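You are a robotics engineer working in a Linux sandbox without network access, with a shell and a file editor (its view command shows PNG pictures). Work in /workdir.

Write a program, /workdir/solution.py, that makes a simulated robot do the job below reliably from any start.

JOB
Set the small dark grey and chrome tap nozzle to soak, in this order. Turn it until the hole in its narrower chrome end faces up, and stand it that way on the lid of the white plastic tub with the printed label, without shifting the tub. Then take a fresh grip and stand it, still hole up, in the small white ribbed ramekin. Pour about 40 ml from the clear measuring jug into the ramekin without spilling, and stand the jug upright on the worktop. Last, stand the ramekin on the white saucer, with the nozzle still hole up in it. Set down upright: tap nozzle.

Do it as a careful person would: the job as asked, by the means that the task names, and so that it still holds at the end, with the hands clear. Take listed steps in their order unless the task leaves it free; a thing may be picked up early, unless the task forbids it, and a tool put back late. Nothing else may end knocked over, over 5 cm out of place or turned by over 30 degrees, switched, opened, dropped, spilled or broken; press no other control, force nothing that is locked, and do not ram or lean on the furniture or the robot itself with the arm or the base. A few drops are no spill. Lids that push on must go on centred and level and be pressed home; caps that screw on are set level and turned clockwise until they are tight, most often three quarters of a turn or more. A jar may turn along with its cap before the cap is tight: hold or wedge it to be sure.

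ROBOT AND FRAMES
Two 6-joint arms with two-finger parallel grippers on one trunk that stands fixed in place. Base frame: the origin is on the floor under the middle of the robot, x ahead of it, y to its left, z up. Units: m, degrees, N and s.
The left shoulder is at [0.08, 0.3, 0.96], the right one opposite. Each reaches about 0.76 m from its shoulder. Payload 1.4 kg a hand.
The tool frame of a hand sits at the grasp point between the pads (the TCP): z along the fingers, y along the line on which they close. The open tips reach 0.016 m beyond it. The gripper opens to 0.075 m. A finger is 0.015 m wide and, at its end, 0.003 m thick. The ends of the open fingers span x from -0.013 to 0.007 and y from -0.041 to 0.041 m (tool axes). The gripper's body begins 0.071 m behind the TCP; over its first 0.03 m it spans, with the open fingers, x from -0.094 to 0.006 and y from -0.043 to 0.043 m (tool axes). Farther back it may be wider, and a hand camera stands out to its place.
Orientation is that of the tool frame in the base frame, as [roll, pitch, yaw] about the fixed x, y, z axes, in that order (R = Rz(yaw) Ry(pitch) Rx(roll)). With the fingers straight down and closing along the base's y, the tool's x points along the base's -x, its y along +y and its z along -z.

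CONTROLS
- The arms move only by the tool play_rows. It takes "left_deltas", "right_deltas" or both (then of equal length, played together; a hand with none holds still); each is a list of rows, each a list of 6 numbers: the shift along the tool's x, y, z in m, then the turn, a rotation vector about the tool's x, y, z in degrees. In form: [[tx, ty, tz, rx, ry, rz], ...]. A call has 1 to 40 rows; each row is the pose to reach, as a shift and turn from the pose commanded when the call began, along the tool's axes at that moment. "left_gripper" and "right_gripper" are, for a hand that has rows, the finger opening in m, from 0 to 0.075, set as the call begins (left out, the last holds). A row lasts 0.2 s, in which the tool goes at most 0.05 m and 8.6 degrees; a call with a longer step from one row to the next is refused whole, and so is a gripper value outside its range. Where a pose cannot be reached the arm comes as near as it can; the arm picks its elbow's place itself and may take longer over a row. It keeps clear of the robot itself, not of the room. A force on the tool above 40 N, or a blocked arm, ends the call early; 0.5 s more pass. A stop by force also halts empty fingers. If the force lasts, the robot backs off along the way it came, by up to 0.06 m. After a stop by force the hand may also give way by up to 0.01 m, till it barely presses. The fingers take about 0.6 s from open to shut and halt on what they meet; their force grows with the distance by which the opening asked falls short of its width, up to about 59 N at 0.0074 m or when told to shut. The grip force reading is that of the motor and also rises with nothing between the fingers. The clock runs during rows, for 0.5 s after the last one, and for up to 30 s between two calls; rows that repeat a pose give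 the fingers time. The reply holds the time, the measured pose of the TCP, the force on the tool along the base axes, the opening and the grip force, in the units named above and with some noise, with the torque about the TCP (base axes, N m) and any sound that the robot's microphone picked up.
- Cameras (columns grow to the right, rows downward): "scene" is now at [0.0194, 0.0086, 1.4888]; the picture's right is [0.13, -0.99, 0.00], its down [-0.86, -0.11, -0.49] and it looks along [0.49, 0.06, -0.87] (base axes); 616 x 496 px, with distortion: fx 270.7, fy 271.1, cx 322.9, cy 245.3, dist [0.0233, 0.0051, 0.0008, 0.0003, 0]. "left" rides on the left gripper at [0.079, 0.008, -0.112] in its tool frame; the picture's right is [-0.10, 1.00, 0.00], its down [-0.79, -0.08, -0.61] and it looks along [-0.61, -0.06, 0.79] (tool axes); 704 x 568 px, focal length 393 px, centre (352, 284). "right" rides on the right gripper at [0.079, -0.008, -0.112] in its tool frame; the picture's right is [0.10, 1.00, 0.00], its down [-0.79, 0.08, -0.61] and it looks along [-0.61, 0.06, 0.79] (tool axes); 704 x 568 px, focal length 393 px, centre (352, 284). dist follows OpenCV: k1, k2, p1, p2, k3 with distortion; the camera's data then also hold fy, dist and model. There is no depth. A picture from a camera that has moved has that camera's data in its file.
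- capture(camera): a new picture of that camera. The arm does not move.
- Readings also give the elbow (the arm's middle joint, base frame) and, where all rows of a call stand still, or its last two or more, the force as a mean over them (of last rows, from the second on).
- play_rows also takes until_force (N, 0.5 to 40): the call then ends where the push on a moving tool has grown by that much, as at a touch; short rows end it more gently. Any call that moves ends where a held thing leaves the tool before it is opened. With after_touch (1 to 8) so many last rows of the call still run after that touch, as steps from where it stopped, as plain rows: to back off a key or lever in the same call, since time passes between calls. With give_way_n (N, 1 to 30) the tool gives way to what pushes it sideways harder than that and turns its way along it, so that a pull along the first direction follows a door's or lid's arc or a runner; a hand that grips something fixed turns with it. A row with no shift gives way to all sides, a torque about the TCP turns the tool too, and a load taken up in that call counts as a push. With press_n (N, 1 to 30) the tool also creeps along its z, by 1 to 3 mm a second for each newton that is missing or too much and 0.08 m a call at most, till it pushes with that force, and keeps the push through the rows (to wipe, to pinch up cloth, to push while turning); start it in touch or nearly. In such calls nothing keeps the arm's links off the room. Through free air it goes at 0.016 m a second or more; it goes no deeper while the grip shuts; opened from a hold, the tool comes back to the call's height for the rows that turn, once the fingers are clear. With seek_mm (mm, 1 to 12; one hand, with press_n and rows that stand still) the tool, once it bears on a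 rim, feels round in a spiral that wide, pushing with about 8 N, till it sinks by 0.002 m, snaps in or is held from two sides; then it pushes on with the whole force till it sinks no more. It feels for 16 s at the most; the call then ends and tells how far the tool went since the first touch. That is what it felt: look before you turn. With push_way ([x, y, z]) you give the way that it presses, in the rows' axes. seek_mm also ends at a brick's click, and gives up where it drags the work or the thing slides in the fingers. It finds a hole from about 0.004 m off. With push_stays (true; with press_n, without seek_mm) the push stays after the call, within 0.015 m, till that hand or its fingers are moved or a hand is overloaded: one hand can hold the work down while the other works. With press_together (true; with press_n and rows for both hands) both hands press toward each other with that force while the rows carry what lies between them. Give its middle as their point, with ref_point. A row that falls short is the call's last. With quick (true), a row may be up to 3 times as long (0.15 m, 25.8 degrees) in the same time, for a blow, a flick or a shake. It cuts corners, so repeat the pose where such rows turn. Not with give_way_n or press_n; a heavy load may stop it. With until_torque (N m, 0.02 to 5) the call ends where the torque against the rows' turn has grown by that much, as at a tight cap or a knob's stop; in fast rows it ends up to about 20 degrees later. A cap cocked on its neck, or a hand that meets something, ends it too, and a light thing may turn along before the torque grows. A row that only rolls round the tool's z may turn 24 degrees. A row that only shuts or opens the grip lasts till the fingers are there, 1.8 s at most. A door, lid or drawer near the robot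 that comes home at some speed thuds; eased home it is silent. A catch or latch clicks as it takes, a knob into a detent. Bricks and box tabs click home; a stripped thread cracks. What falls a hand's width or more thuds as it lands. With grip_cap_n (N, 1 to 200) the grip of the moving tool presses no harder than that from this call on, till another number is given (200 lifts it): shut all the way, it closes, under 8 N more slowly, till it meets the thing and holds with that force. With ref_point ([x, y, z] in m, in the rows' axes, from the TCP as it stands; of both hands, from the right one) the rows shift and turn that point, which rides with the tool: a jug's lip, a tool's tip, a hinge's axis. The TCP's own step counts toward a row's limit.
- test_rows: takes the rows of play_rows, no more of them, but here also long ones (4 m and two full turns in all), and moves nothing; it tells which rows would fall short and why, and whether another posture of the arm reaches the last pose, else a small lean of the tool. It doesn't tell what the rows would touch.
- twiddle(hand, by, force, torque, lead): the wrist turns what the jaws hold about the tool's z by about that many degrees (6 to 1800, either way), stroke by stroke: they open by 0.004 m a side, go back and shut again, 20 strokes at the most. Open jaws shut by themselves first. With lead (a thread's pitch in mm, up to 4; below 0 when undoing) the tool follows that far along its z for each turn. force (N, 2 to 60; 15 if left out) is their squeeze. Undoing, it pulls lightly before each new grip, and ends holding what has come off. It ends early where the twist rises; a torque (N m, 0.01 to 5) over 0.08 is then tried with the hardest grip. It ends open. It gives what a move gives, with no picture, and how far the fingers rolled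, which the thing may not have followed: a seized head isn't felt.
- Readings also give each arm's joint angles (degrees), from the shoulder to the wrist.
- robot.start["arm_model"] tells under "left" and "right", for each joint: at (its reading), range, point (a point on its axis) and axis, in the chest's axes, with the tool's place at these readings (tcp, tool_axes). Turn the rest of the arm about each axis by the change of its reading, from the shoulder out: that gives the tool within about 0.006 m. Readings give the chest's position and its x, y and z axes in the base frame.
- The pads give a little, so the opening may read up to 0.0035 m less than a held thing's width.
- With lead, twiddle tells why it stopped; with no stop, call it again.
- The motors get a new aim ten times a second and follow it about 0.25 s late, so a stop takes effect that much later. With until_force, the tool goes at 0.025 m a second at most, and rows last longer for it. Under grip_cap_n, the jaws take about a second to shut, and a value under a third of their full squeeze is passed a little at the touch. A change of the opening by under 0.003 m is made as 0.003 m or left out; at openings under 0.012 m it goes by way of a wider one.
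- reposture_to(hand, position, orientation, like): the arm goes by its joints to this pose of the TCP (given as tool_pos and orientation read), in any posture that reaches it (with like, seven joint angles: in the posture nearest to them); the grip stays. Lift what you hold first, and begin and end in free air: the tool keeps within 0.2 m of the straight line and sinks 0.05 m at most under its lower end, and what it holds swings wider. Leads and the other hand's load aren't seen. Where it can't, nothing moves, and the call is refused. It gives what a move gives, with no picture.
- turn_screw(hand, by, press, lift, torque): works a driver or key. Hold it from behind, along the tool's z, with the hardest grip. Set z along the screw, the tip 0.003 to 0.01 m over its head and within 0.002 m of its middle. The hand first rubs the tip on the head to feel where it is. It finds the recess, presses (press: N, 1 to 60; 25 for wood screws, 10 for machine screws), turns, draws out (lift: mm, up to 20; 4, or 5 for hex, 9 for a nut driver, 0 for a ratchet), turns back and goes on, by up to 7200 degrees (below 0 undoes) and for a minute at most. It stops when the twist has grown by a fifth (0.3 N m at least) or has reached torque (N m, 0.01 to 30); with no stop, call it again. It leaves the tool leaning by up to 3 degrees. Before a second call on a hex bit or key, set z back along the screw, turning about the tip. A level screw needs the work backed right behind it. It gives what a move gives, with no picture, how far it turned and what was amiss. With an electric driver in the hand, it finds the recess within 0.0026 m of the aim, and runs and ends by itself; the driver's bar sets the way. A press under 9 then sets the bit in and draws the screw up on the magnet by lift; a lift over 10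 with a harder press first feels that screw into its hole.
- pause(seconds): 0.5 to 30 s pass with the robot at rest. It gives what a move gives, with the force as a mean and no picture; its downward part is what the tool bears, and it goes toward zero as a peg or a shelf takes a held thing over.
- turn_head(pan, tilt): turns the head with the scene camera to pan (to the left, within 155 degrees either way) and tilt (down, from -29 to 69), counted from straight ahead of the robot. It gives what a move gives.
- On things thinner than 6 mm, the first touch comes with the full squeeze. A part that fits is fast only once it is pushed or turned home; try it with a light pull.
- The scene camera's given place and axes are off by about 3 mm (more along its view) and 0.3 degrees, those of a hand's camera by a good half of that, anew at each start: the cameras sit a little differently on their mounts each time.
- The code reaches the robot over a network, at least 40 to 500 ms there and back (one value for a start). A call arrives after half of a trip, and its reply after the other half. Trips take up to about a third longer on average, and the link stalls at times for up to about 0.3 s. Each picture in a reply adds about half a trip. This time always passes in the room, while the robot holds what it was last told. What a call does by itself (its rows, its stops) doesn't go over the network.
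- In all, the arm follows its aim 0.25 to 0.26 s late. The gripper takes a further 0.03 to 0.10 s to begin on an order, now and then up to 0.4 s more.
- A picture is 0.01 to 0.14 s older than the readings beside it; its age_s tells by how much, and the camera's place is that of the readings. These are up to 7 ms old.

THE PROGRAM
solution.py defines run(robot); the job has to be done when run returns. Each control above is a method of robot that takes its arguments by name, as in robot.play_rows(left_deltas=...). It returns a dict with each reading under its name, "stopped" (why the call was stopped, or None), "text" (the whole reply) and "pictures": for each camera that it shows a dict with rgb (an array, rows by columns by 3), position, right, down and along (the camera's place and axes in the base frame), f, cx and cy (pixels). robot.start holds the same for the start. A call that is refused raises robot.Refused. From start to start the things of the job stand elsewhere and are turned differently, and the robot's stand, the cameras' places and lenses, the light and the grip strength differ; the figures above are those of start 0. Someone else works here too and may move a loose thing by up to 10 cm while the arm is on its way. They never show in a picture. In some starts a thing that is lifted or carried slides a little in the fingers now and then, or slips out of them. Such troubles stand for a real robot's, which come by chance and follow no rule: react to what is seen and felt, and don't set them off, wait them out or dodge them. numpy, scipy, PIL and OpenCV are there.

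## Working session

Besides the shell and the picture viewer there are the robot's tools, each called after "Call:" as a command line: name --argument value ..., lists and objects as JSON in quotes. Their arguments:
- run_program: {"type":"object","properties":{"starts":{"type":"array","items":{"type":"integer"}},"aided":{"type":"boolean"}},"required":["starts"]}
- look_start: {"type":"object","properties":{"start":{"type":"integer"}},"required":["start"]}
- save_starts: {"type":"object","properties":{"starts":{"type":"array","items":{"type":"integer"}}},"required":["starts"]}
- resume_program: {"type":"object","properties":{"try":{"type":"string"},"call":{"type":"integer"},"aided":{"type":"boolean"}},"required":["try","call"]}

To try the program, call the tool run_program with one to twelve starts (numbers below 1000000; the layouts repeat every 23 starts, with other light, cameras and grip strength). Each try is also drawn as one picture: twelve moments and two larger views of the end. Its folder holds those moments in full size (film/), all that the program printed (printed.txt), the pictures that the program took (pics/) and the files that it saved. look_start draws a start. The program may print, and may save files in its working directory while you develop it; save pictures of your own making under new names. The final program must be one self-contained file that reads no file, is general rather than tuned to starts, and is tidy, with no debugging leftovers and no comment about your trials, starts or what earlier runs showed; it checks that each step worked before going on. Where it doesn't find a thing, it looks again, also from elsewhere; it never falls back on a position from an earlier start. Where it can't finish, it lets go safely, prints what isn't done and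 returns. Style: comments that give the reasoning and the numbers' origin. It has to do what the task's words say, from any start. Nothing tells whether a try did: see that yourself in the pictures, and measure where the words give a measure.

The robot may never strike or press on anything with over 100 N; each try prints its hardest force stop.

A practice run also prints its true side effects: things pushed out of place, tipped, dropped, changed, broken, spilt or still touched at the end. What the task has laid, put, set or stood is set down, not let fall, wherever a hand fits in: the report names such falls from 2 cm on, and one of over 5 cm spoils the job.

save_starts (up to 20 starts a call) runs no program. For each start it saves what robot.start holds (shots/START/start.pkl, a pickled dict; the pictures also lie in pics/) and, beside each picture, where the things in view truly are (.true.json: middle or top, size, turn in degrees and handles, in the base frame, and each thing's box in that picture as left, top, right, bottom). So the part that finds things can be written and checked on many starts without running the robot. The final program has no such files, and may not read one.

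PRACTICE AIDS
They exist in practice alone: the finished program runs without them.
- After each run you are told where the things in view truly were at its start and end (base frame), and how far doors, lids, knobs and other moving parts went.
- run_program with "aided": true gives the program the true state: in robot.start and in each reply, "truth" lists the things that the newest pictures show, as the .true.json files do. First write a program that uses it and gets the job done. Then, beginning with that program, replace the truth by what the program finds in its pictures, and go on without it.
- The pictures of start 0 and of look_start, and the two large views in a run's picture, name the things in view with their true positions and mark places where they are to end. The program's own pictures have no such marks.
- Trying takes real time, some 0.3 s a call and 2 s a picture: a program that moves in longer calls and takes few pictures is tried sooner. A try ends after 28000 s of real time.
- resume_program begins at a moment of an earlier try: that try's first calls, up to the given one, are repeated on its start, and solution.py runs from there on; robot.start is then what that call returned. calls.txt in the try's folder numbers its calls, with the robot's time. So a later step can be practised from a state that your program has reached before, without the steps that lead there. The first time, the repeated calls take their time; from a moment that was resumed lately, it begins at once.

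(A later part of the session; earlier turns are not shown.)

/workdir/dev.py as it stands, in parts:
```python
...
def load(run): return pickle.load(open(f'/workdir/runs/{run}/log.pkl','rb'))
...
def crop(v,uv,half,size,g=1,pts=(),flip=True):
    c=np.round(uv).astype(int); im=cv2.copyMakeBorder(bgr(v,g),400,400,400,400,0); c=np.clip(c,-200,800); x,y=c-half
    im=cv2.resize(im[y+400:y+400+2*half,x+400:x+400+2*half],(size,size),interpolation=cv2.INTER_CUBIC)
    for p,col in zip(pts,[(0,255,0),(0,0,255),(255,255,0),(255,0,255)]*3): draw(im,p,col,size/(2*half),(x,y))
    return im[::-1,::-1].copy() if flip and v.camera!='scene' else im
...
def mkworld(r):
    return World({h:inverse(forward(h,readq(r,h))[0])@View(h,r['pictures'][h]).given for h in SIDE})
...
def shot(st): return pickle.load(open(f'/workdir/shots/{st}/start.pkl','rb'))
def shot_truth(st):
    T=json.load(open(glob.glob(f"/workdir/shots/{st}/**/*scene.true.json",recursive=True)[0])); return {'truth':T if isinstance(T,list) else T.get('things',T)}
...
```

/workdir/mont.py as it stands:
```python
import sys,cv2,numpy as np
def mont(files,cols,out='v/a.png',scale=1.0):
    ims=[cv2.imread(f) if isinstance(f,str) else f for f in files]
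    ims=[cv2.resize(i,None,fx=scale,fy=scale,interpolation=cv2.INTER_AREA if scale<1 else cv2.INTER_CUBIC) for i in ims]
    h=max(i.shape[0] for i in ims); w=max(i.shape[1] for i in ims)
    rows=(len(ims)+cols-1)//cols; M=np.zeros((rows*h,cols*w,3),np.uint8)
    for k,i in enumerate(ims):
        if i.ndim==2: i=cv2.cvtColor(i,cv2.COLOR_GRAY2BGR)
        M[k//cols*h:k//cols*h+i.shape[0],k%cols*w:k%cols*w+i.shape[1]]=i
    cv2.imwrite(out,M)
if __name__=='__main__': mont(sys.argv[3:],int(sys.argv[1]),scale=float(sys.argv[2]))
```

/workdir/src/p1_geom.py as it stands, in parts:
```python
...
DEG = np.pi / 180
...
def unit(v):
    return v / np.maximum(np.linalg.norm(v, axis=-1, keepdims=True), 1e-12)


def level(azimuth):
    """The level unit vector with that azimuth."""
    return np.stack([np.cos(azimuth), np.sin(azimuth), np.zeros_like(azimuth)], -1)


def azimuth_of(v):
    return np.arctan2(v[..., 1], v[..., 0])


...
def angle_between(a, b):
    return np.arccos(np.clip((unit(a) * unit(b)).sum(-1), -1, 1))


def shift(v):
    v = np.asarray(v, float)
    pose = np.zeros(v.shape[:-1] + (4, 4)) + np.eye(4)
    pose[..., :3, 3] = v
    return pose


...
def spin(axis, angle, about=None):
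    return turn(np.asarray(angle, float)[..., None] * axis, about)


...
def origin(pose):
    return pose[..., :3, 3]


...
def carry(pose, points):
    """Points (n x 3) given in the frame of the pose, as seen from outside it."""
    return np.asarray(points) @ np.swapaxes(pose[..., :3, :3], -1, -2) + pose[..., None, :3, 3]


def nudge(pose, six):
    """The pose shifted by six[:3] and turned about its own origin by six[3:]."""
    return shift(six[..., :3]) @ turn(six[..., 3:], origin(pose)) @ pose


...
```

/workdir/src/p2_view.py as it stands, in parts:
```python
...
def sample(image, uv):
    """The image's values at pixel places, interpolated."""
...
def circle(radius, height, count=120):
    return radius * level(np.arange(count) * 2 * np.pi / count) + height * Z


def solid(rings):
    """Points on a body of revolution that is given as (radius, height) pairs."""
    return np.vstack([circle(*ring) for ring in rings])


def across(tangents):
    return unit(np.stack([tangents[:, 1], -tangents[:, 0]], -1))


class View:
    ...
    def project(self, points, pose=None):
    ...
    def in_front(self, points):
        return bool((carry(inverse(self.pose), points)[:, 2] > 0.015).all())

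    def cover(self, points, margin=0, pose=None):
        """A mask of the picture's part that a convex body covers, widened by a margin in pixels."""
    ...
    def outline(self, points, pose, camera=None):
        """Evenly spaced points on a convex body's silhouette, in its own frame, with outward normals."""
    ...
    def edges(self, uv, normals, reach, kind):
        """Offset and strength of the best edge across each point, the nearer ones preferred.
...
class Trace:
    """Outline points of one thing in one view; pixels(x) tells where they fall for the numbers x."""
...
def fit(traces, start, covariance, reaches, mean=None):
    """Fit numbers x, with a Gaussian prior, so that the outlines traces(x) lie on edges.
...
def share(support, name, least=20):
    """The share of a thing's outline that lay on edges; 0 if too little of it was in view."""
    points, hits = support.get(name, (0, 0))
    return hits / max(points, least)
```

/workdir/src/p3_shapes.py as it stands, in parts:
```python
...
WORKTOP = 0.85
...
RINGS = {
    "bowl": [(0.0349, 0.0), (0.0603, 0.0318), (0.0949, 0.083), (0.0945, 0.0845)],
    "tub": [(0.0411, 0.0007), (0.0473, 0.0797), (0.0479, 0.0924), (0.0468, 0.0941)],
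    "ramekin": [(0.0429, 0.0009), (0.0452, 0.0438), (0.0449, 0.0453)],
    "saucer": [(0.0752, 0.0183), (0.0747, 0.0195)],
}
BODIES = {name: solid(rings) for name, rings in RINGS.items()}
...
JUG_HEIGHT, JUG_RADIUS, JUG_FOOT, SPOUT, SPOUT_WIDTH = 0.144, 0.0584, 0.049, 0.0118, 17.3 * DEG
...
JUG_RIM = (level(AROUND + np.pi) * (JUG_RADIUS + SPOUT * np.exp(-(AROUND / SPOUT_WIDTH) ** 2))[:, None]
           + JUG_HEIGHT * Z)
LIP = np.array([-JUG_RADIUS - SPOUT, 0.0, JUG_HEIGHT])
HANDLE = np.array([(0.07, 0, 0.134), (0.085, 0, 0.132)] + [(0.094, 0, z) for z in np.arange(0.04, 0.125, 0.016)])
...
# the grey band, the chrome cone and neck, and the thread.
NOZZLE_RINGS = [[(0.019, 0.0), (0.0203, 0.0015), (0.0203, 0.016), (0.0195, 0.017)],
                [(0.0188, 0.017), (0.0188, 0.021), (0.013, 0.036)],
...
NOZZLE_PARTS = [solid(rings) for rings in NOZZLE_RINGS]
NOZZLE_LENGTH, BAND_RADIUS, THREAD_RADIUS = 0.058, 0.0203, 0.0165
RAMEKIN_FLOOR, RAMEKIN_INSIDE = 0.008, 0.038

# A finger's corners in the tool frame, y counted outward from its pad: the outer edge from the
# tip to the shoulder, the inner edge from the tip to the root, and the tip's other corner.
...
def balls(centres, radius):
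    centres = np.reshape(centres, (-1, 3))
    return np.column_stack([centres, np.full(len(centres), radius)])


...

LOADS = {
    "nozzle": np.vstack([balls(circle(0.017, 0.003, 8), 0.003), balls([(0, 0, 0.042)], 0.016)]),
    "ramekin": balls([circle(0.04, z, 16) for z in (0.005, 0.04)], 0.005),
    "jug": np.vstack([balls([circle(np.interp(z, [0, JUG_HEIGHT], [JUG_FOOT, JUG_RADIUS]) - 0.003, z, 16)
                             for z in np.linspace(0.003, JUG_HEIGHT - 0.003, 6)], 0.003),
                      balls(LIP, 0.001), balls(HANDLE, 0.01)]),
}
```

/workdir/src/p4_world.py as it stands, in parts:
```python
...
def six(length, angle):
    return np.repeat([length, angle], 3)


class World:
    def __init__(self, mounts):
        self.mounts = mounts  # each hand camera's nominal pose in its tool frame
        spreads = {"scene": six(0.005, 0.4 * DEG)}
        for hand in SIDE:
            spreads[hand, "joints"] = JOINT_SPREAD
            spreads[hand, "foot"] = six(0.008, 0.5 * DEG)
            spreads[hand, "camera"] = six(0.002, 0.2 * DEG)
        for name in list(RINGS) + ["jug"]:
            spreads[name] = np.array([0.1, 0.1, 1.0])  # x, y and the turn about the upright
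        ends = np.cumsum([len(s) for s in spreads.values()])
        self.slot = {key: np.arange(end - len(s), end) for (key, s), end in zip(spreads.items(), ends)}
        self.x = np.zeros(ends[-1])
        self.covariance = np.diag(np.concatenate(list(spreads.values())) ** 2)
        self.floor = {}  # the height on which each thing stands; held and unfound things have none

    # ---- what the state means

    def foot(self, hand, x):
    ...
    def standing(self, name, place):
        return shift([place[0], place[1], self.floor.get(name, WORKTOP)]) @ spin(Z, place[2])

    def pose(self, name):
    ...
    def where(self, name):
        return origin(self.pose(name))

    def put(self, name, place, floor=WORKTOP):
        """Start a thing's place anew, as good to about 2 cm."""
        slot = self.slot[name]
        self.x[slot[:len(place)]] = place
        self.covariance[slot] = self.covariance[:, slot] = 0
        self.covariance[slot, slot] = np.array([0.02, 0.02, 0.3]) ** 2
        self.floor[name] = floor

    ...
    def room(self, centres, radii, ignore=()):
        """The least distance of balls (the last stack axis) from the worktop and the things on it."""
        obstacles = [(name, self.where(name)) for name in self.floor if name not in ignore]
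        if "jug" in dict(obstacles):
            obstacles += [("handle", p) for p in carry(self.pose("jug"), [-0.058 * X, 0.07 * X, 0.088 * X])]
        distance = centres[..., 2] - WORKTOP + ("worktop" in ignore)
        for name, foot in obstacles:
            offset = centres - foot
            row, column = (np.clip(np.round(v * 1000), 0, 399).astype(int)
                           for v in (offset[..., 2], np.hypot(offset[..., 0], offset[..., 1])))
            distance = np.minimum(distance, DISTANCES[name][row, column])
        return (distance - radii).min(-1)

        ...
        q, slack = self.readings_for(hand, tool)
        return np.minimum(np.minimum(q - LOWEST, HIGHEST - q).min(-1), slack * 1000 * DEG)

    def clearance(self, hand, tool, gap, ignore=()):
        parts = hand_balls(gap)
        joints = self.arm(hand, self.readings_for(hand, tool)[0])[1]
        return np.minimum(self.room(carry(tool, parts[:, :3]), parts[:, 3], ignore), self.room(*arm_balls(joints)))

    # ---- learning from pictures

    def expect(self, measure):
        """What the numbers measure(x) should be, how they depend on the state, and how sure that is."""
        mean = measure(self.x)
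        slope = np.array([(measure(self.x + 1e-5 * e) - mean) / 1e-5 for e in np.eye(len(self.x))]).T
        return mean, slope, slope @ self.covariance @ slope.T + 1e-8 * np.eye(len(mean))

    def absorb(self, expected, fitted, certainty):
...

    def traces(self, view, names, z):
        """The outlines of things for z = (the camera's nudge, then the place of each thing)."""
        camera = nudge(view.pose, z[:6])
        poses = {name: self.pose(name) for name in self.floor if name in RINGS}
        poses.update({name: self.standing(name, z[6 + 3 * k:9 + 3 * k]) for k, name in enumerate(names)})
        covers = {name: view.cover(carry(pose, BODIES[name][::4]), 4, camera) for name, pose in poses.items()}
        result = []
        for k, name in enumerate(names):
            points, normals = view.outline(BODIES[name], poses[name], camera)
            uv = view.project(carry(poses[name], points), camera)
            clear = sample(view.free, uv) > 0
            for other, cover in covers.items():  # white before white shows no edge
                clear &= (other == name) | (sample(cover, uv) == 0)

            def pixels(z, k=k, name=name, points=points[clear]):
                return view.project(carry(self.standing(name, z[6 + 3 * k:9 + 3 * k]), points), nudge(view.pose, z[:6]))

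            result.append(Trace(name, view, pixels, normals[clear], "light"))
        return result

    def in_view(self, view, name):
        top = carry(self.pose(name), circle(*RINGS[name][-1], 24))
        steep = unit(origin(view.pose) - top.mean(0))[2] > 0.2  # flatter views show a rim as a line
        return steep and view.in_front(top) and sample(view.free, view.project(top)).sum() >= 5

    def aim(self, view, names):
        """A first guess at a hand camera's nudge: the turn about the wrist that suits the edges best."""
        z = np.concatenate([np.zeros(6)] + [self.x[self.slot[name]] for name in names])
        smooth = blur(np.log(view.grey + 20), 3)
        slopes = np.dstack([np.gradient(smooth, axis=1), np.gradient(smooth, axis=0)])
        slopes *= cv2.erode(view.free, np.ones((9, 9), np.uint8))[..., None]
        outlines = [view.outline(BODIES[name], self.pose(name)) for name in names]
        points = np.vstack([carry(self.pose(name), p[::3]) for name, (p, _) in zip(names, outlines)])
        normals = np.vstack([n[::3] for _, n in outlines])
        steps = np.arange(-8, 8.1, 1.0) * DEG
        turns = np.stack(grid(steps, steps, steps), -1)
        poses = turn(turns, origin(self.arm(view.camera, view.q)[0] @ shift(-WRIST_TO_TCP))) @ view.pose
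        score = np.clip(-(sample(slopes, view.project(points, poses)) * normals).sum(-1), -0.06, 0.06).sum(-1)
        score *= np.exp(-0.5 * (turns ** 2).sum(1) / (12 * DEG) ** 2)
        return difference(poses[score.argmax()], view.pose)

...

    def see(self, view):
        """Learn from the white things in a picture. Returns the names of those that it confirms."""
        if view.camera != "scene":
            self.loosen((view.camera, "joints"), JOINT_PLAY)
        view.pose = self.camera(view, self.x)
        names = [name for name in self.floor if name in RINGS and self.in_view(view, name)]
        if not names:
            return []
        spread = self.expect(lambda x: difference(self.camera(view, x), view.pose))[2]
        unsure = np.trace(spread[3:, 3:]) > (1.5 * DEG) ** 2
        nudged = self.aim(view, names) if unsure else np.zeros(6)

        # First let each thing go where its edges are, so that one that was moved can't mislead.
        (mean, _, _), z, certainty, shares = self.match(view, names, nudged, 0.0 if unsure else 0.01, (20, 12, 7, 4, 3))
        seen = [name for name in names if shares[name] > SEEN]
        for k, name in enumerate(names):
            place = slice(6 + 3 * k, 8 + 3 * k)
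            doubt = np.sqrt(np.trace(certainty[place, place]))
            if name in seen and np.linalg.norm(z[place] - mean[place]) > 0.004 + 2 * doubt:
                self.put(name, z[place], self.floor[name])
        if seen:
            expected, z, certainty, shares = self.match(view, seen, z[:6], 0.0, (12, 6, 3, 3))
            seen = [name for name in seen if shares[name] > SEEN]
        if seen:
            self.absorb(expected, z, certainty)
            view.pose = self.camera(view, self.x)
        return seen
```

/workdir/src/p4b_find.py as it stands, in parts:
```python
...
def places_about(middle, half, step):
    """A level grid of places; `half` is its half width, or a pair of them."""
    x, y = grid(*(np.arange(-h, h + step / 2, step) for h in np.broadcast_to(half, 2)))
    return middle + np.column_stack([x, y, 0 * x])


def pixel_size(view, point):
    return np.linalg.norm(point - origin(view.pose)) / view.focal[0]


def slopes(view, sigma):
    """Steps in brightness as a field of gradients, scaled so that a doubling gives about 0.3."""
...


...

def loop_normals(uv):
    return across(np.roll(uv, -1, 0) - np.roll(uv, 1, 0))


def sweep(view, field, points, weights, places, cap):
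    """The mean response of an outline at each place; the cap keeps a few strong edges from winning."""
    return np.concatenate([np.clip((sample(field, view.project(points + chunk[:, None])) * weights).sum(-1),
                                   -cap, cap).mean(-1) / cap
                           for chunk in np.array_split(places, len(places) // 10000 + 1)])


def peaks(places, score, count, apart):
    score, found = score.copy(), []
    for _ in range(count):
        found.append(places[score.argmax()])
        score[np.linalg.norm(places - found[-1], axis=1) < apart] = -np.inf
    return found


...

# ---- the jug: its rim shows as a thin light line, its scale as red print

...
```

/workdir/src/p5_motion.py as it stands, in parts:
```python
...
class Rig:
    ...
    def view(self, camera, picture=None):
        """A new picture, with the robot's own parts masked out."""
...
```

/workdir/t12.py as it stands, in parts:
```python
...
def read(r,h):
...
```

View /workdir/v/a.png

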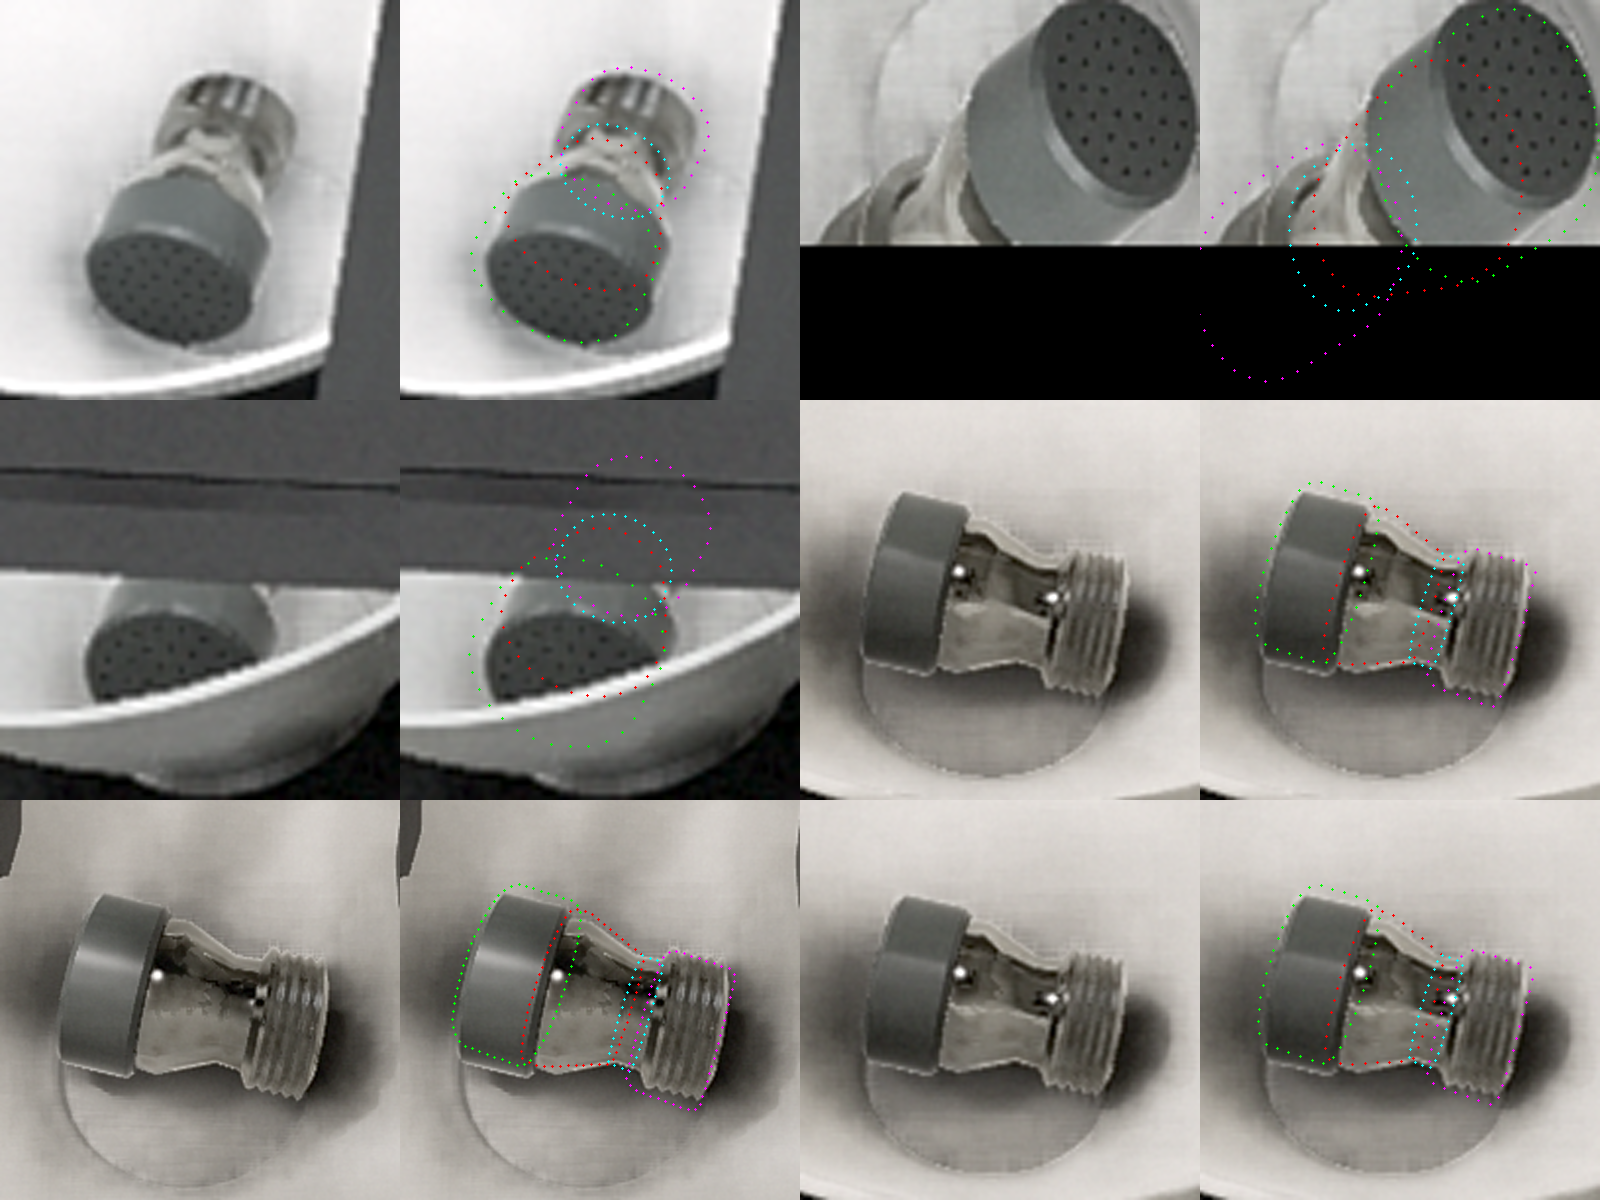

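```bash
cd /workdir && cat > t18.py <<'EOF'
from dev import *
print(shot_truth(0)['truth'])
V=pickle.load(open('nozviews.pkl','rb')); ims=[]
N=shift([.555,-.302,.876])@spin(Z,-103*DEG)@spin(Y,95*DEG)
V=[V[i] for i in (0,3,4,5)]
def rings(s):
    Rb,hb,Rc,hc,Rn,hn,Rt,ht,L=s
    return [[(Rb-.0015,0),(Rb,.0015),(Rb,hb-.0005),(Rb-.0005,hb)],[(Rc,hb),(Rc,hc),(Rn,hn)],[(Rn,hn),(Rn,ht)],[(Rt-.0015,ht),(Rt,ht+.001),(Rt,L-.001),(Rt-.001,L)]]
s0=np.array([.02,.016,.0185,.021,.013,.036,.016,.041,.056])
def pose(z): return nudge(N,z[:6])@shift([0,0,-.028])
def traces(z):
    out=[]
    parts=[solid(r) for r in rings(z[6:15])]
    for k,(run,v,c) in enumerate(V):
        cam=lambda z,k=k,v=v:nudge(v.pose,np.r_[z[15+3*k:18+3*k],0,0,0])
        P=pose(z); covers=[v.cover(carry(P,p),0,cam(z)) for p in parts]
        for i,p in enumerate(parts):
            pts,nr=v.outline(p,P,cam(z)); uv=v.project(carry(P,pts),cam(z))
            ok=np.ones(len(uv),bool)
            for j,cv in enumerate(covers):
                if j!=i: ok&=sample(cv,uv+2*nr)==0
            R=np.array(rings(z[6:15])[i]); h=pts[ok,2]; az=azimuth_of(pts[ok]); 
            def px(zz,i=i,R=R,h=h,az=az,v=v,cam=cam):
                R2=np.array(rings(zz[6:15])[i]); h2=np.interp(h,R[:,1],R2[:,1]); r2=np.interp(h,R[:,1],R2[:,0])
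                return v.project(carry(pose(zz),level(az)*r2[:,None]+h2[:,None]*Z),cam(zz))
            out.append(Trace(f'{k}.{i}',v,px,nr[ok],'dark',6))
    return out
z0=np.r_[np.zeros(6),s0,np.zeros(12)]
z,c,s=fit(traces,z0,np.diag(np.r_[six(.002,4*DEG),[.002]*9,[.001]*12]**2),(8,5,3,3,3,3)); print(z[:3]*1e3,z[3:6]/DEG,z[6:15],z[15:]*1e3,s)
print(azimuth_of(pose(z)[:3,2])/DEG,angle_between(pose(z)[:3,2],Z)/DEG,origin(pose(z)))
T=traces(z)
for k,(run,v,c) in enumerate(V):
    h=int(.04/pixel_size(v,c)); ims+=[crop(v,v.project(c[None])[0],h,600,.7,[t.pixels(z) for t in T if t.view is v])]
mont(ims,2)
EOF
python3 t18.py
```

```text
[{'name': 'tap nozzle', 'centre': [0.555, -0.302, 0.876], 'size': [0.041, 0.039, 0.058], 'yaw': 159.0, 'tilt': 95, 'foot_top_z': [0.848, 0.905], 'box': [440, 191, 467, 209]}, {'name': 'tub lid', 'centre': [0.483, -0.085, 0.936], 'size': [0.096, 0.094, 0.017], 'yaw': 131.0, 'tilt': 0, 'foot_top_z': [0.928, 0.945], 'box': [361, 183, 399, 216]}, {'name': 'ramekin', 'top': [0.42, 0.084, 0.858], 'size': [0.058, 0.058], 'yaw': -98.0}, {'name': 'measuring jug', 'centre': [0.507, 0.323, 0.922], 'size': [0.173, 0.12, 0.145], 'yaw': -115.0, 'tilt': 0, 'foot_top_z': [0.85, 0.995], 'handles': [[0.473, 0.25, 0.93]], 'box': [200, 141, 259, 206]}, {'name': 'ramekin', 'centre': [0.42, 0.084, 0.873], 'size': [0.09, 0.088, 0.046], 'yaw': -98.0, 'tilt': 0, 'foot_top_z': [0.85, 0.896], 'box': [295, 208, 329, 244]}, {'name': 'right worktop', 'top': [0.72, -0.15, 0.85], 'size': [1.32, 0.62], 'yaw': -90.0}, {'name': 'used saucer', 'top': [0.662, -0.02, 0.856], 'size': [0.07, 0.07], 'yaw': -91.0}, {'name': 'noodle bowl', 'centre': [0.55, -0.3, 0.892], 'size': [0.19, 0.187, 0.085], 'yaw': -90.0, 'tilt': 0, 'foot_top_z': [0.85, 0.935], 'box': [426, 162, 495, 218]}, {'name':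 'scouring paste tub', 'centre': [0.483, -0.085, 0.896], 'size': [0.089, 0.089, 0.092], 'yaw': 131.0, 'tilt': 0, 'foot_top_z': [0.85, 0.942], 'box': [360, 205, 394, 231]}, {'name': 'top drawer', 'centre': [0.674, 0.25, 0.734], 'handles': [[0.382, 0.25, 0.752]], 'moves': 'slides', 'axis': [-1.0, 0.0, 0.0], 'now': 0.0, 'shut_open': [0.0, 0.575], 'box': [168, 231, 356, 263]}, {'name': 'teaspoon', 'centre': [0.685, 0.205, 0.857], 'size': [0.14, 0.029, 0.014], 'yaw': -68.0, 'tilt': 0, 'foot_top_z': [0.85, 0.864], 'handles': [[0.678, 0.223, 0.857]], 'box': [267, 151, 308, 163]}, {'name': 'tumbler', 'centre': [0.715, 0.325, 0.896], 'size': [0.08, 0.078, 0.092], 'yaw': -90.0, 'tilt': 0, 'foot_top_z': [0.85, 0.942], 'box': [235, 116, 265, 156]}, {'name': 'mug', 'centre': [0.695, 0.42, 0.897], 'size': [0.116, 0.078, 0.095], 'yaw': 145.0, 'tilt': 0, 'foot_top_z': [0.85, 0.945], 'handles': [[0.651, 0.451, 0.905]], 'box': [202, 114, 241, 155]}, {'name': 'left food cupboard door', 'centre': [0.429, -0.251, 0.486], 'handles': [[0.382, -0.403, 0.697]], 'moves': 'turns', 'axis': [0.0, 0.0, -1.0], 'pivot': [0.42, -0.051, 0.484], 'now': 0.0, 'shut_open': [0.0, 108.0], 'box': [343, 252, 481, 320]}]
[-0.5307  0.8581 -1.036 ] [ 1.1506 -0.9468  5.5876] [0.0197 0.0162 0.017  0.0201 0.0108 0.0354 0.0169 0.0435 0.0558] [-0.1248 -0.1148 -0.0783  0.0461 -0.1076  0.1094  0.1651  0.0293  0.0363  0.0464 -0.0214  0.1916] {'0.0': (25, 25), '0.1': (6, 4), '0.3': (23, 18), '1.0': (24, 22), '1.1': (12, 5), '1.2': (8, 8), '1.3': (24, 19), '2.0': (41, 25), '2.1': (20, 11), '2.2': (8, 7), '2.3': (38, 26), '3.0': (26, 23), '3.1': (14, 6), '3.2': (7, 7), '3.3': (24, 19)}
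-97.3400130696307 96.29919403041802 [ 0.558  -0.2735  0.878 ]
```

View /workdir/v/a.png

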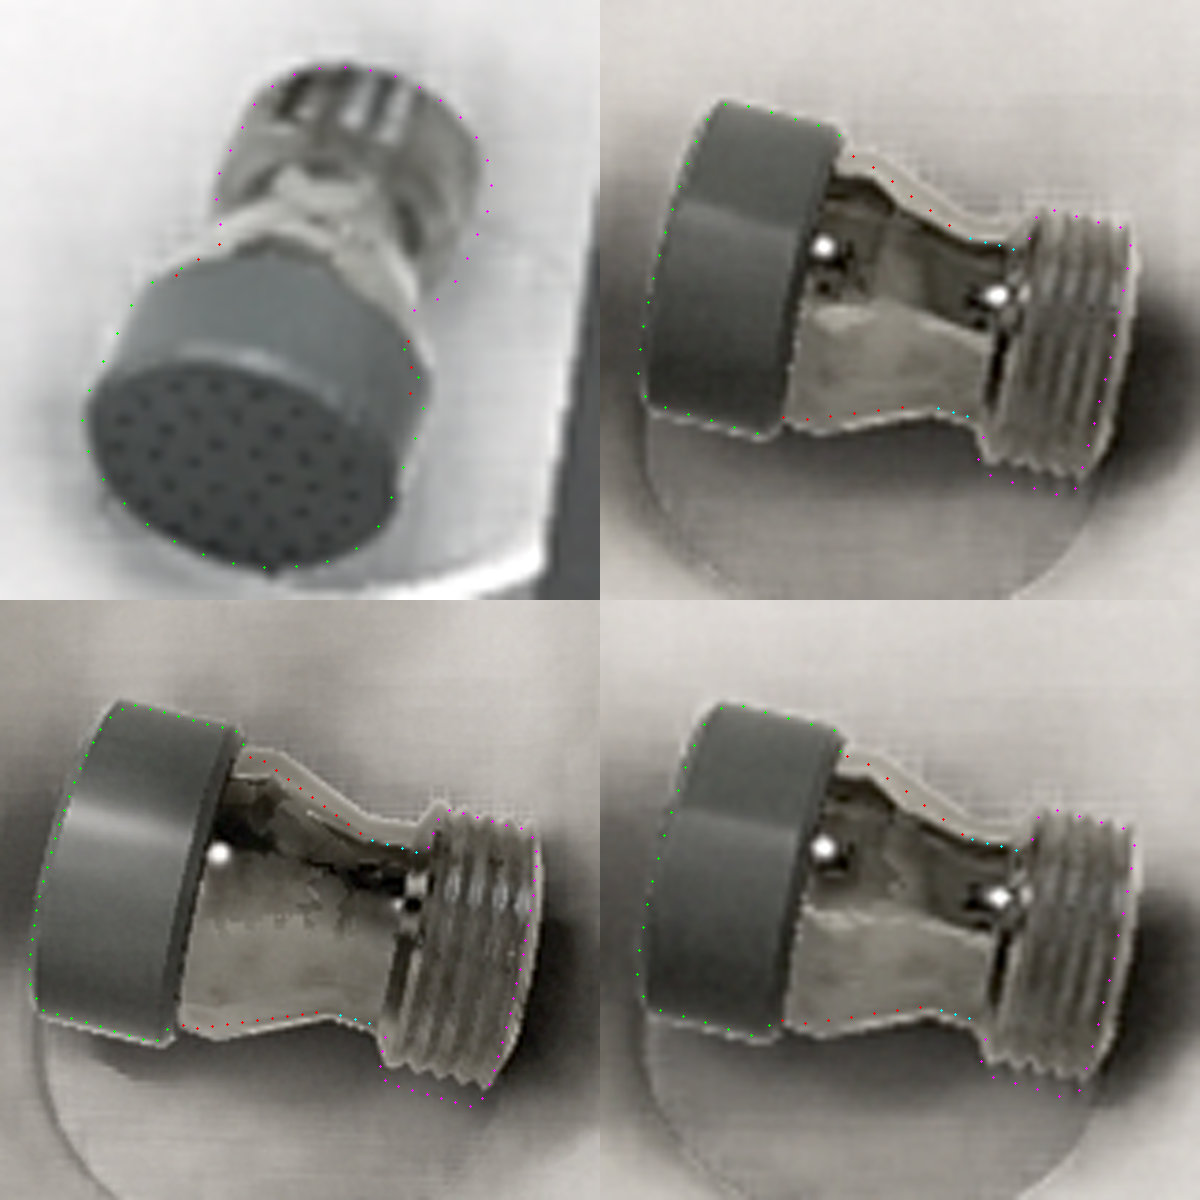

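```bash
cd /workdir && python3 - <<'EOF'
import re
p='src/p3_shapes.py'; s=open(p).read()
a=s.index("NOZZLE_RINGS = "); b=s.index("# A finger's corners")
s=s[:a]+'''NOZZLE_PARTS = [solid(rings) for rings in (
    [(0.0183, 0.0), (0.0198, 0.0015), (0.0198, 0.016), (0.0192, 0.0165)],
    [(0.0185, 0.0165), (0.0185, 0.021), (0.0128, 0.036)],
    [(0.0128, 0.036), (0.0128, 0.043)],
    [(0.0145, 0.0425), (0.016, 0.0435), (0.016, 0.056), (0.015, 0.057)])]
NOZZLE_LENGTH, THREAD_WIDTH = 0.057, 0.032
LYING = shift(0.0187 * Z) @ spin(Y, 95.5 * DEG) @ shift(-0.029 * Z)  # resting on its band and its thread
RAMEKIN_INSIDE = 0.038
SEATS = {"bowl": 0.007, "tub": 0.095, "ramekin": 0.008, "saucer": 0.006}  # how high each bears a thing

BODIES["nozzle"] = np.vstack(NOZZLE_PARTS)
BODIES["jug"] = np.vstack([JUG_RIM, circle(JUG_FOOT, 0.0)])

'''+s[b:]
s=s.replace("RAMEKIN_FLOOR","0.008")
a=s.index("LOADS = {")
s=s[:a]+'''LOADS = {
    "nozzle": np.vstack([balls(circle(0.017, 0.003, 8), 0.003), balls([(0, 0, 0.042)], 0.016)]),
    "ramekin": balls([circle(0.04, z, 16) for z in (0.005, 0.04)], 0.005),
    "jug": np.vstack([balls([circle(np.interp(z, [0, JUG_HEIGHT], [JUG_FOOT, JUG_RADIUS]) - 0.003, z, 16)
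                             for z in np.linspace(0.003, JUG_HEIGHT - 0.003, 6)], 0.003),
                      balls(LIP, 0.001), balls(HANDLE, 0.01)]),
}
# Weight (N) and height of the middle of weight, as reckoned from how far each makes an arm sag.
WEIGHTS = {"nozzle": (0.5, 0.025), "ramekin": (2.0, 0.02), "jug": (3.0, 0.045)}


'''
open(p,'w').write(s)

p='src/p4_world.py'; s=open(p).read()
s=s.replace('''        for name in list(RINGS) + ["jug"]:''','''        for name in BODIES:''')
s=s.replace('''held and unfound things have none
''','''held and unfound things have none
        self.host = None  # the white thing that bears the nozzle, if any
        self.lying = True  # whether the nozzle lies on its side
''')
s=s.replace('''        return shift([place[0], place[1], self.floor.get(name, WORKTOP)]) @ spin(Z, place[2])
''','''        pose = shift([place[0], place[1], self.floor.get(name, WORKTOP)]) @ spin(Z, place[2])
        return pose @ LYING if name == "nozzle" and self.lying else pose
''')
s=s.replace('''        obstacles = [(name, self.where(name)) for name in self.floor if name not in ignore]
''','''        obstacles = [(name, self.where(name)) for name in self.floor if name not in ignore]
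''')
a=s.index("    def clearance("); b=s.index("    # ---- learning from pictures")
s=s[:a]+s[b:]
a=s.index("    def traces("); b=s.index("    def aim(")
s=s[:a]+'''    def traces(self, view, names, z):
        """The outlines of things for z = (the camera's nudge, then the place of each thing)."""
        camera = nudge(view.pose, z[:6])
        poses = {name: self.pose(name) for name in self.floor}
        poses.update({name: self.standing(name, z[6 + 3 * k:9 + 3 * k]) for k, name in enumerate(names)})
        covers = {name: view.cover(carry(pose, BODIES[name][::4]), 4, camera) for name, pose in poses.items()}
        far = {name: np.linalg.norm(origin(pose) - origin(camera)) for name, pose in poses.items()}
        result = []
        for k, name in enumerate(names):
            points, normals, kind, contrast = outline_of(name, view, poses[name], camera)
            placed = carry(poses[name], points)
            uv = view.project(placed, camera)
            clear = sample(view.free, uv) > 0
            for other, cover in covers.items():
                if name == "nozzle" and other == self.host:  # what is below the host's rim shows only through it
                    top = carry(poses[other], circle(*RINGS[other][-1]))
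                    clear &= (placed[:, 2] > top[0, 2]) | (sample(view.cover(top, -3, camera), uv) > 0)
                elif other != name and (far[other] < far[name] or name in RINGS and other != "jug"):
                    clear &= sample(cover, uv) == 0  # hidden, or white before a light ground

            def pixels(z, k=k, name=name, points=points[clear]):
                return view.project(carry(self.standing(name, z[6 + 3 * k:9 + 3 * k]), points), nudge(view.pose, z[:6]))

            result.append(Trace(name, view, pixels, normals[clear], kind, contrast))
        return result

    def in_view(self, view, name):
        top = carry(self.pose(name), BODIES[name][-120::5] if name != "jug" else JUG_RIM[::5])
        steep = unit(origin(view.pose) - top.mean(0))[2] > 0.2  # flatter views show a rim as a line
        return steep and view.in_front(top) and sample(view.free, view.project(top)).sum() >= 5

'''+s[b:]
s=s.replace('''    def see(self, view):
        """Learn from the white things in a picture. Returns the names of those that it confirms."""''','''    def see(self, view, also=None):
        """Learn from the white things in a picture, and one more. Returns the names of those it confirms."""''')
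s=s.replace('''if name in RINGS and self.in_view(view, name)]''','''if (name in RINGS or name == also) and self.in_view(view, name)]''')
s=s.replace('''                self.put(name, z[place], self.floor[name])''','''                self.put(name, z[6 + 3 * k:9 + 3 * k], self.floor[name])''')
s=s.replace('''class World:''','''def loop_normals(uv):
    return across(np.roll(uv, -1, 0) - np.roll(uv, 1, 0))


def outline_of(name, view, pose, camera=None):
    """What to seek of a thing: points in its own frame, their normals, the kind of edge and its least contrast."""
    if name == "jug":  # clear plastic shows little but its rim, as a thin light line
        return JUG_RIM, loop_normals(view.project(carry(pose, JUG_RIM), camera)), "line", 5.0
    if name in RINGS:
        return *view.outline(BODIES[name], pose, camera), "light", 10.0
    # The nozzle's cone mirrors its ground, so only the band and the thread have sure edges.
    whole = sum(view.cover(carry(pose, part[::3]), 0, camera) for part in NOZZLE_PARTS)
    points, normals = map(np.vstack, zip(*(view.outline(NOZZLE_PARTS[k], pose, camera) for k in (0, -1))))
    outer = sample(whole, view.project(carry(pose, points), camera) + 2 * normals) == 0
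    return points[outer], normals[outer], "either", 8.0


class World:''')
open(p,'w').write(s)
p='src/p4b_find.py'; s=open(p).read()
s=s.replace('''def loop_normals(uv):
    return across(np.roll(uv, -1, 0) - np.roll(uv, 1, 0))


''','')
s=s.replace('''# ---- the jug: its rim''','''def find_nozzle(world, view, middle, half, lying):
    """Seek the nozzle about a point of what bears it. Returns its best place, with the share of it that fits."""
    step = 0.002
    places = places_about(middle, half, step)
    field = slopes(view, max(1.0, 0.6 * step / pixel_size(view, middle)))
    world.lying, world.floor["nozzle"] = lying, middle[2]
    turns = np.arange(-180, 180, 10) * DEG if lying else np.zeros(1)
    scores = []
    for angle in turns:
        pose = world.standing("nozzle", np.append(middle[:2], angle))
        points, normals, _, _ = outline_of("nozzle", view, pose)
        every = slice(None, None, len(points) // 40 + 1)
        scores.append(sweep(view, field, carry(pose, points[every]) - middle, normals[every], places, 0.1, np.abs))
    # A turn counts as the way that it moves the nozzle's ends.
    trials = np.vstack([np.column_stack([places[:, :2], np.tile(0.02 * level(a)[:2], (len(places), 1))]) for a in turns])
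    best = 0.0, None
    for trial in peaks(trials, np.concatenate(scores), 6, 0.008):
        start = np.concatenate([np.zeros(6), trial[:2], [azimuth_of(trial[2:])]])
        spread = np.diag(np.append(six(0.0005, 0.05 * DEG), [0.004, 0.004, 0.15]) ** 2)
        z, _, support = fit(lambda z: world.traces(view, ["nozzle"], z), start, spread, (6, 4, 3, 3))
        if DEBUG: print('   ', trial[:2], z[6:8], z[8] / DEG, support)
        if share(support, "nozzle") > best[0]:
            best = share(support, "nozzle"), z[6:]
    del world.floor["nozzle"]
    return best


DEBUG = False


# ---- the jug: its rim''')
s=s.replace('''def sweep(view, field, points, weights, places, cap):''','''def sweep(view, field, points, weights, places, cap, shape=np.positive):''')
s=s.replace('''    return np.concatenate([np.clip((sample(field, view.project(points + chunk[:, None])) * weights).sum(-1),
                                   -cap, cap).mean(-1) / cap
                           for chunk in np.array_split(places, len(places) // 10000 + 1)])''','''    responses = ((sample(field, view.project(points + chunk[:, None])) * weights).sum(-1)
                 for chunk in np.array_split(places, len(places) // 10000 + 1))
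    return np.concatenate([np.clip(shape(response) / cap, -1, 1).mean(-1) for response in responses])''')
open(p,'w').write(s)
EOF
cat > t19.py <<'EOF'
from dev import *
import dev; dev.DEBUG=True
V=pickle.load(open('nozviews.pkl','rb')); ims=[]
for run,v,c in V:
    W=mkworld(shot(0)); W.put('bowl',c[:2]-[.005,-.002]); W.host='bowl'
    t=time.time(); sh,pl=find_nozzle(W,v,W.where('bowl')+SEATS['bowl']*Z,.03,True); print(run,sh,pl,time.time()-t)
    if pl is None: continue
    W.put('nozzle',pl,.857); h=int(.045/pixel_size(v,c)); z=np.r_[np.zeros(6),pl]
    ims+=[crop(v,v.project(c[None])[0],h,400,.7,[W.traces(v,['nozzle'],z)[0].pixels(z)])]
mont(ims,3)
EOF
python3 t19.py
```

```text
    [ 0.554 -0.302] [ 0.5544 -0.3015] -95.64423647337061 {'nozzle': (47, 46)}
    [ 0.554 -0.296] [ 0.5535 -0.297 ] 74.38077414924841 {'nozzle': (46, 25)}
    [ 0.554 -0.284] [ 0.5537 -0.2824] -98.38401297358357 {'nozzle': (34, 18)}
    [ 0.56  -0.302] [ 0.5594 -0.3015] -80.85046842171027 {'nozzle': (46, 31)}
    [ 0.556 -0.292] [ 0.5566 -0.2924] -91.5785412982516 {'nozzle': (42, 23)}
    [ 0.554 -0.278] [ 0.5551 -0.2757] 93.83614433093659 {'nozzle': (30, 11)}
005_start1 0.9787234042553191 [ 0.5544 -0.3015 -1.6693] 0.454326868057251
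    [ 0.556 -0.4  ] [ 0.5546 -0.4009] -95.2261591303375 {'nozzle': (36, 36)}
    [ 0.554 -0.392] [ 0.5549 -0.3928] -96.88581226520947 {'nozzle': (42, 30)}
    [ 0.562 -0.4  ] [ 0.5613 -0.3996] -72.50242879727067 {'nozzle': (34, 16)}
    [ 0.554 -0.37 ] [ 0.5541 -0.3671] -93.0599357054673 {'nozzle': (42, 12)}
    [ 0.57  -0.388] [ 0.5692 -0.3853] -5.950475959208618 {'nozzle': (33, 20)}
    [ 0.568 -0.396] [ 0.5687 -0.3967] -50.598732351259024 {'nozzle': (31, 18)}
005_start7 1.0 [ 0.5546 -0.4009 -1.662 ] 0.4198145866394043
    [ 0.546 -0.38 ] [ 0.5455 -0.378 ] -28.765227538442733 {'nozzle': (22, 19)}
    [ 0.542 -0.372] [ 0.5442 -0.3712] -165.28415023930853 {'nozzle': (17, 12)}
    [ 0.544 -0.37 ] [ 0.5445 -0.3716] -13.938080431763478 {'nozzle': (19, 17)}
    [ 0.544 -0.386] [ 0.5453 -0.384 ] -12.842284487621521 {'nozzle': (16, 10)}
    [ 0.542 -0.386] [ 0.5427 -0.3835] 161.19552086094774 {'nozzle': (14, 11)}
    [ 0.546 -0.378] [ 0.5431 -0.3774] -182.88165539783327 {'nozzle': (20, 17)}
005_start7 0.8636363636363636 [ 0.5455 -0.378  -0.502 ] 0.3502950668334961
    [ 0.552 -0.304] [ 0.5538 -0.3026] -96.83649824461185 {'nozzle': (48, 42)}
    [ 0.53  -0.314] [ 0.5318 -0.3146] -31.607072948702886 {'nozzle': (45, 19)}
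    [ 0.552 -0.302] [ 0.5519 -0.3021] 54.51259288480481 {'nozzle': (53, 19)}
    [ 0.554 -0.302] [ 0.5528 -0.3013] 82.64152073793827 {'nozzle': (49, 27)}
    [ 0.534 -0.308] [ 0.5362 -0.3088] -53.50696304997981 {'nozzle': (54, 18)}
    [ 0.542 -0.304] [ 0.5412 -0.3038] -70.70518696424112 {'nozzle': (51, 24)}
004_start0 0.875 [ 0.5538 -0.3026 -1.6901] 0.664642333984375
    [ 0.552 -0.302] [ 0.5535 -0.3024] -97.4086670243813 {'nozzle': (77, 51)}
    [ 0.55 -0.3 ] [ 0.5489 -0.3009] 92.07729070396064 {'nozzle': (79, 30)}
    [ 0.554 -0.3  ] [ 0.5548 -0.2994] 60.233022480384996 {'nozzle': (83, 25)}
    [ 0.55  -0.316] [ 0.5507 -0.3175] -88.8407006948884 {'nozzle': (80, 30)}
    [ 0.544 -0.302] [ 0.5446 -0.3024] -69.49852827194687 {'nozzle': (83, 34)}
    [ 0.546 -0.302] [ 0.5487 -0.3004] 75.42093890758818 {'nozzle': (83, 30)}
004_start0 0.6623376623376623 [ 0.5535 -0.3024 -1.7001] 0.6774814128875732
    [ 0.552 -0.304] [ 0.5539 -0.3027] -96.39409187573975 {'nozzle': (49, 40)}
    [ 0.552 -0.302] [ 0.5534 -0.2987] 53.05783142645089 {'nozzle': (54, 15)}
    [ 0.538 -0.306] [ 0.5386 -0.3067] -60.49582483765951 {'nozzle': (55, 17)}
    [ 0.544 -0.282] [ 0.5421 -0.2838] -83.70354652930862 {'nozzle': (49, 27)}
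    [ 0.53 -0.31] [ 0.5336 -0.3118] -43.13530334098511 {'nozzle': (53, 22)}
    [ 0.546 -0.284] [ 0.5455 -0.2836] 90.2948864624267 {'nozzle': (49, 26)}
004_start0 0.8163265306122449 [ 0.5539 -0.3027 -1.6824] 0.465198278427124
```

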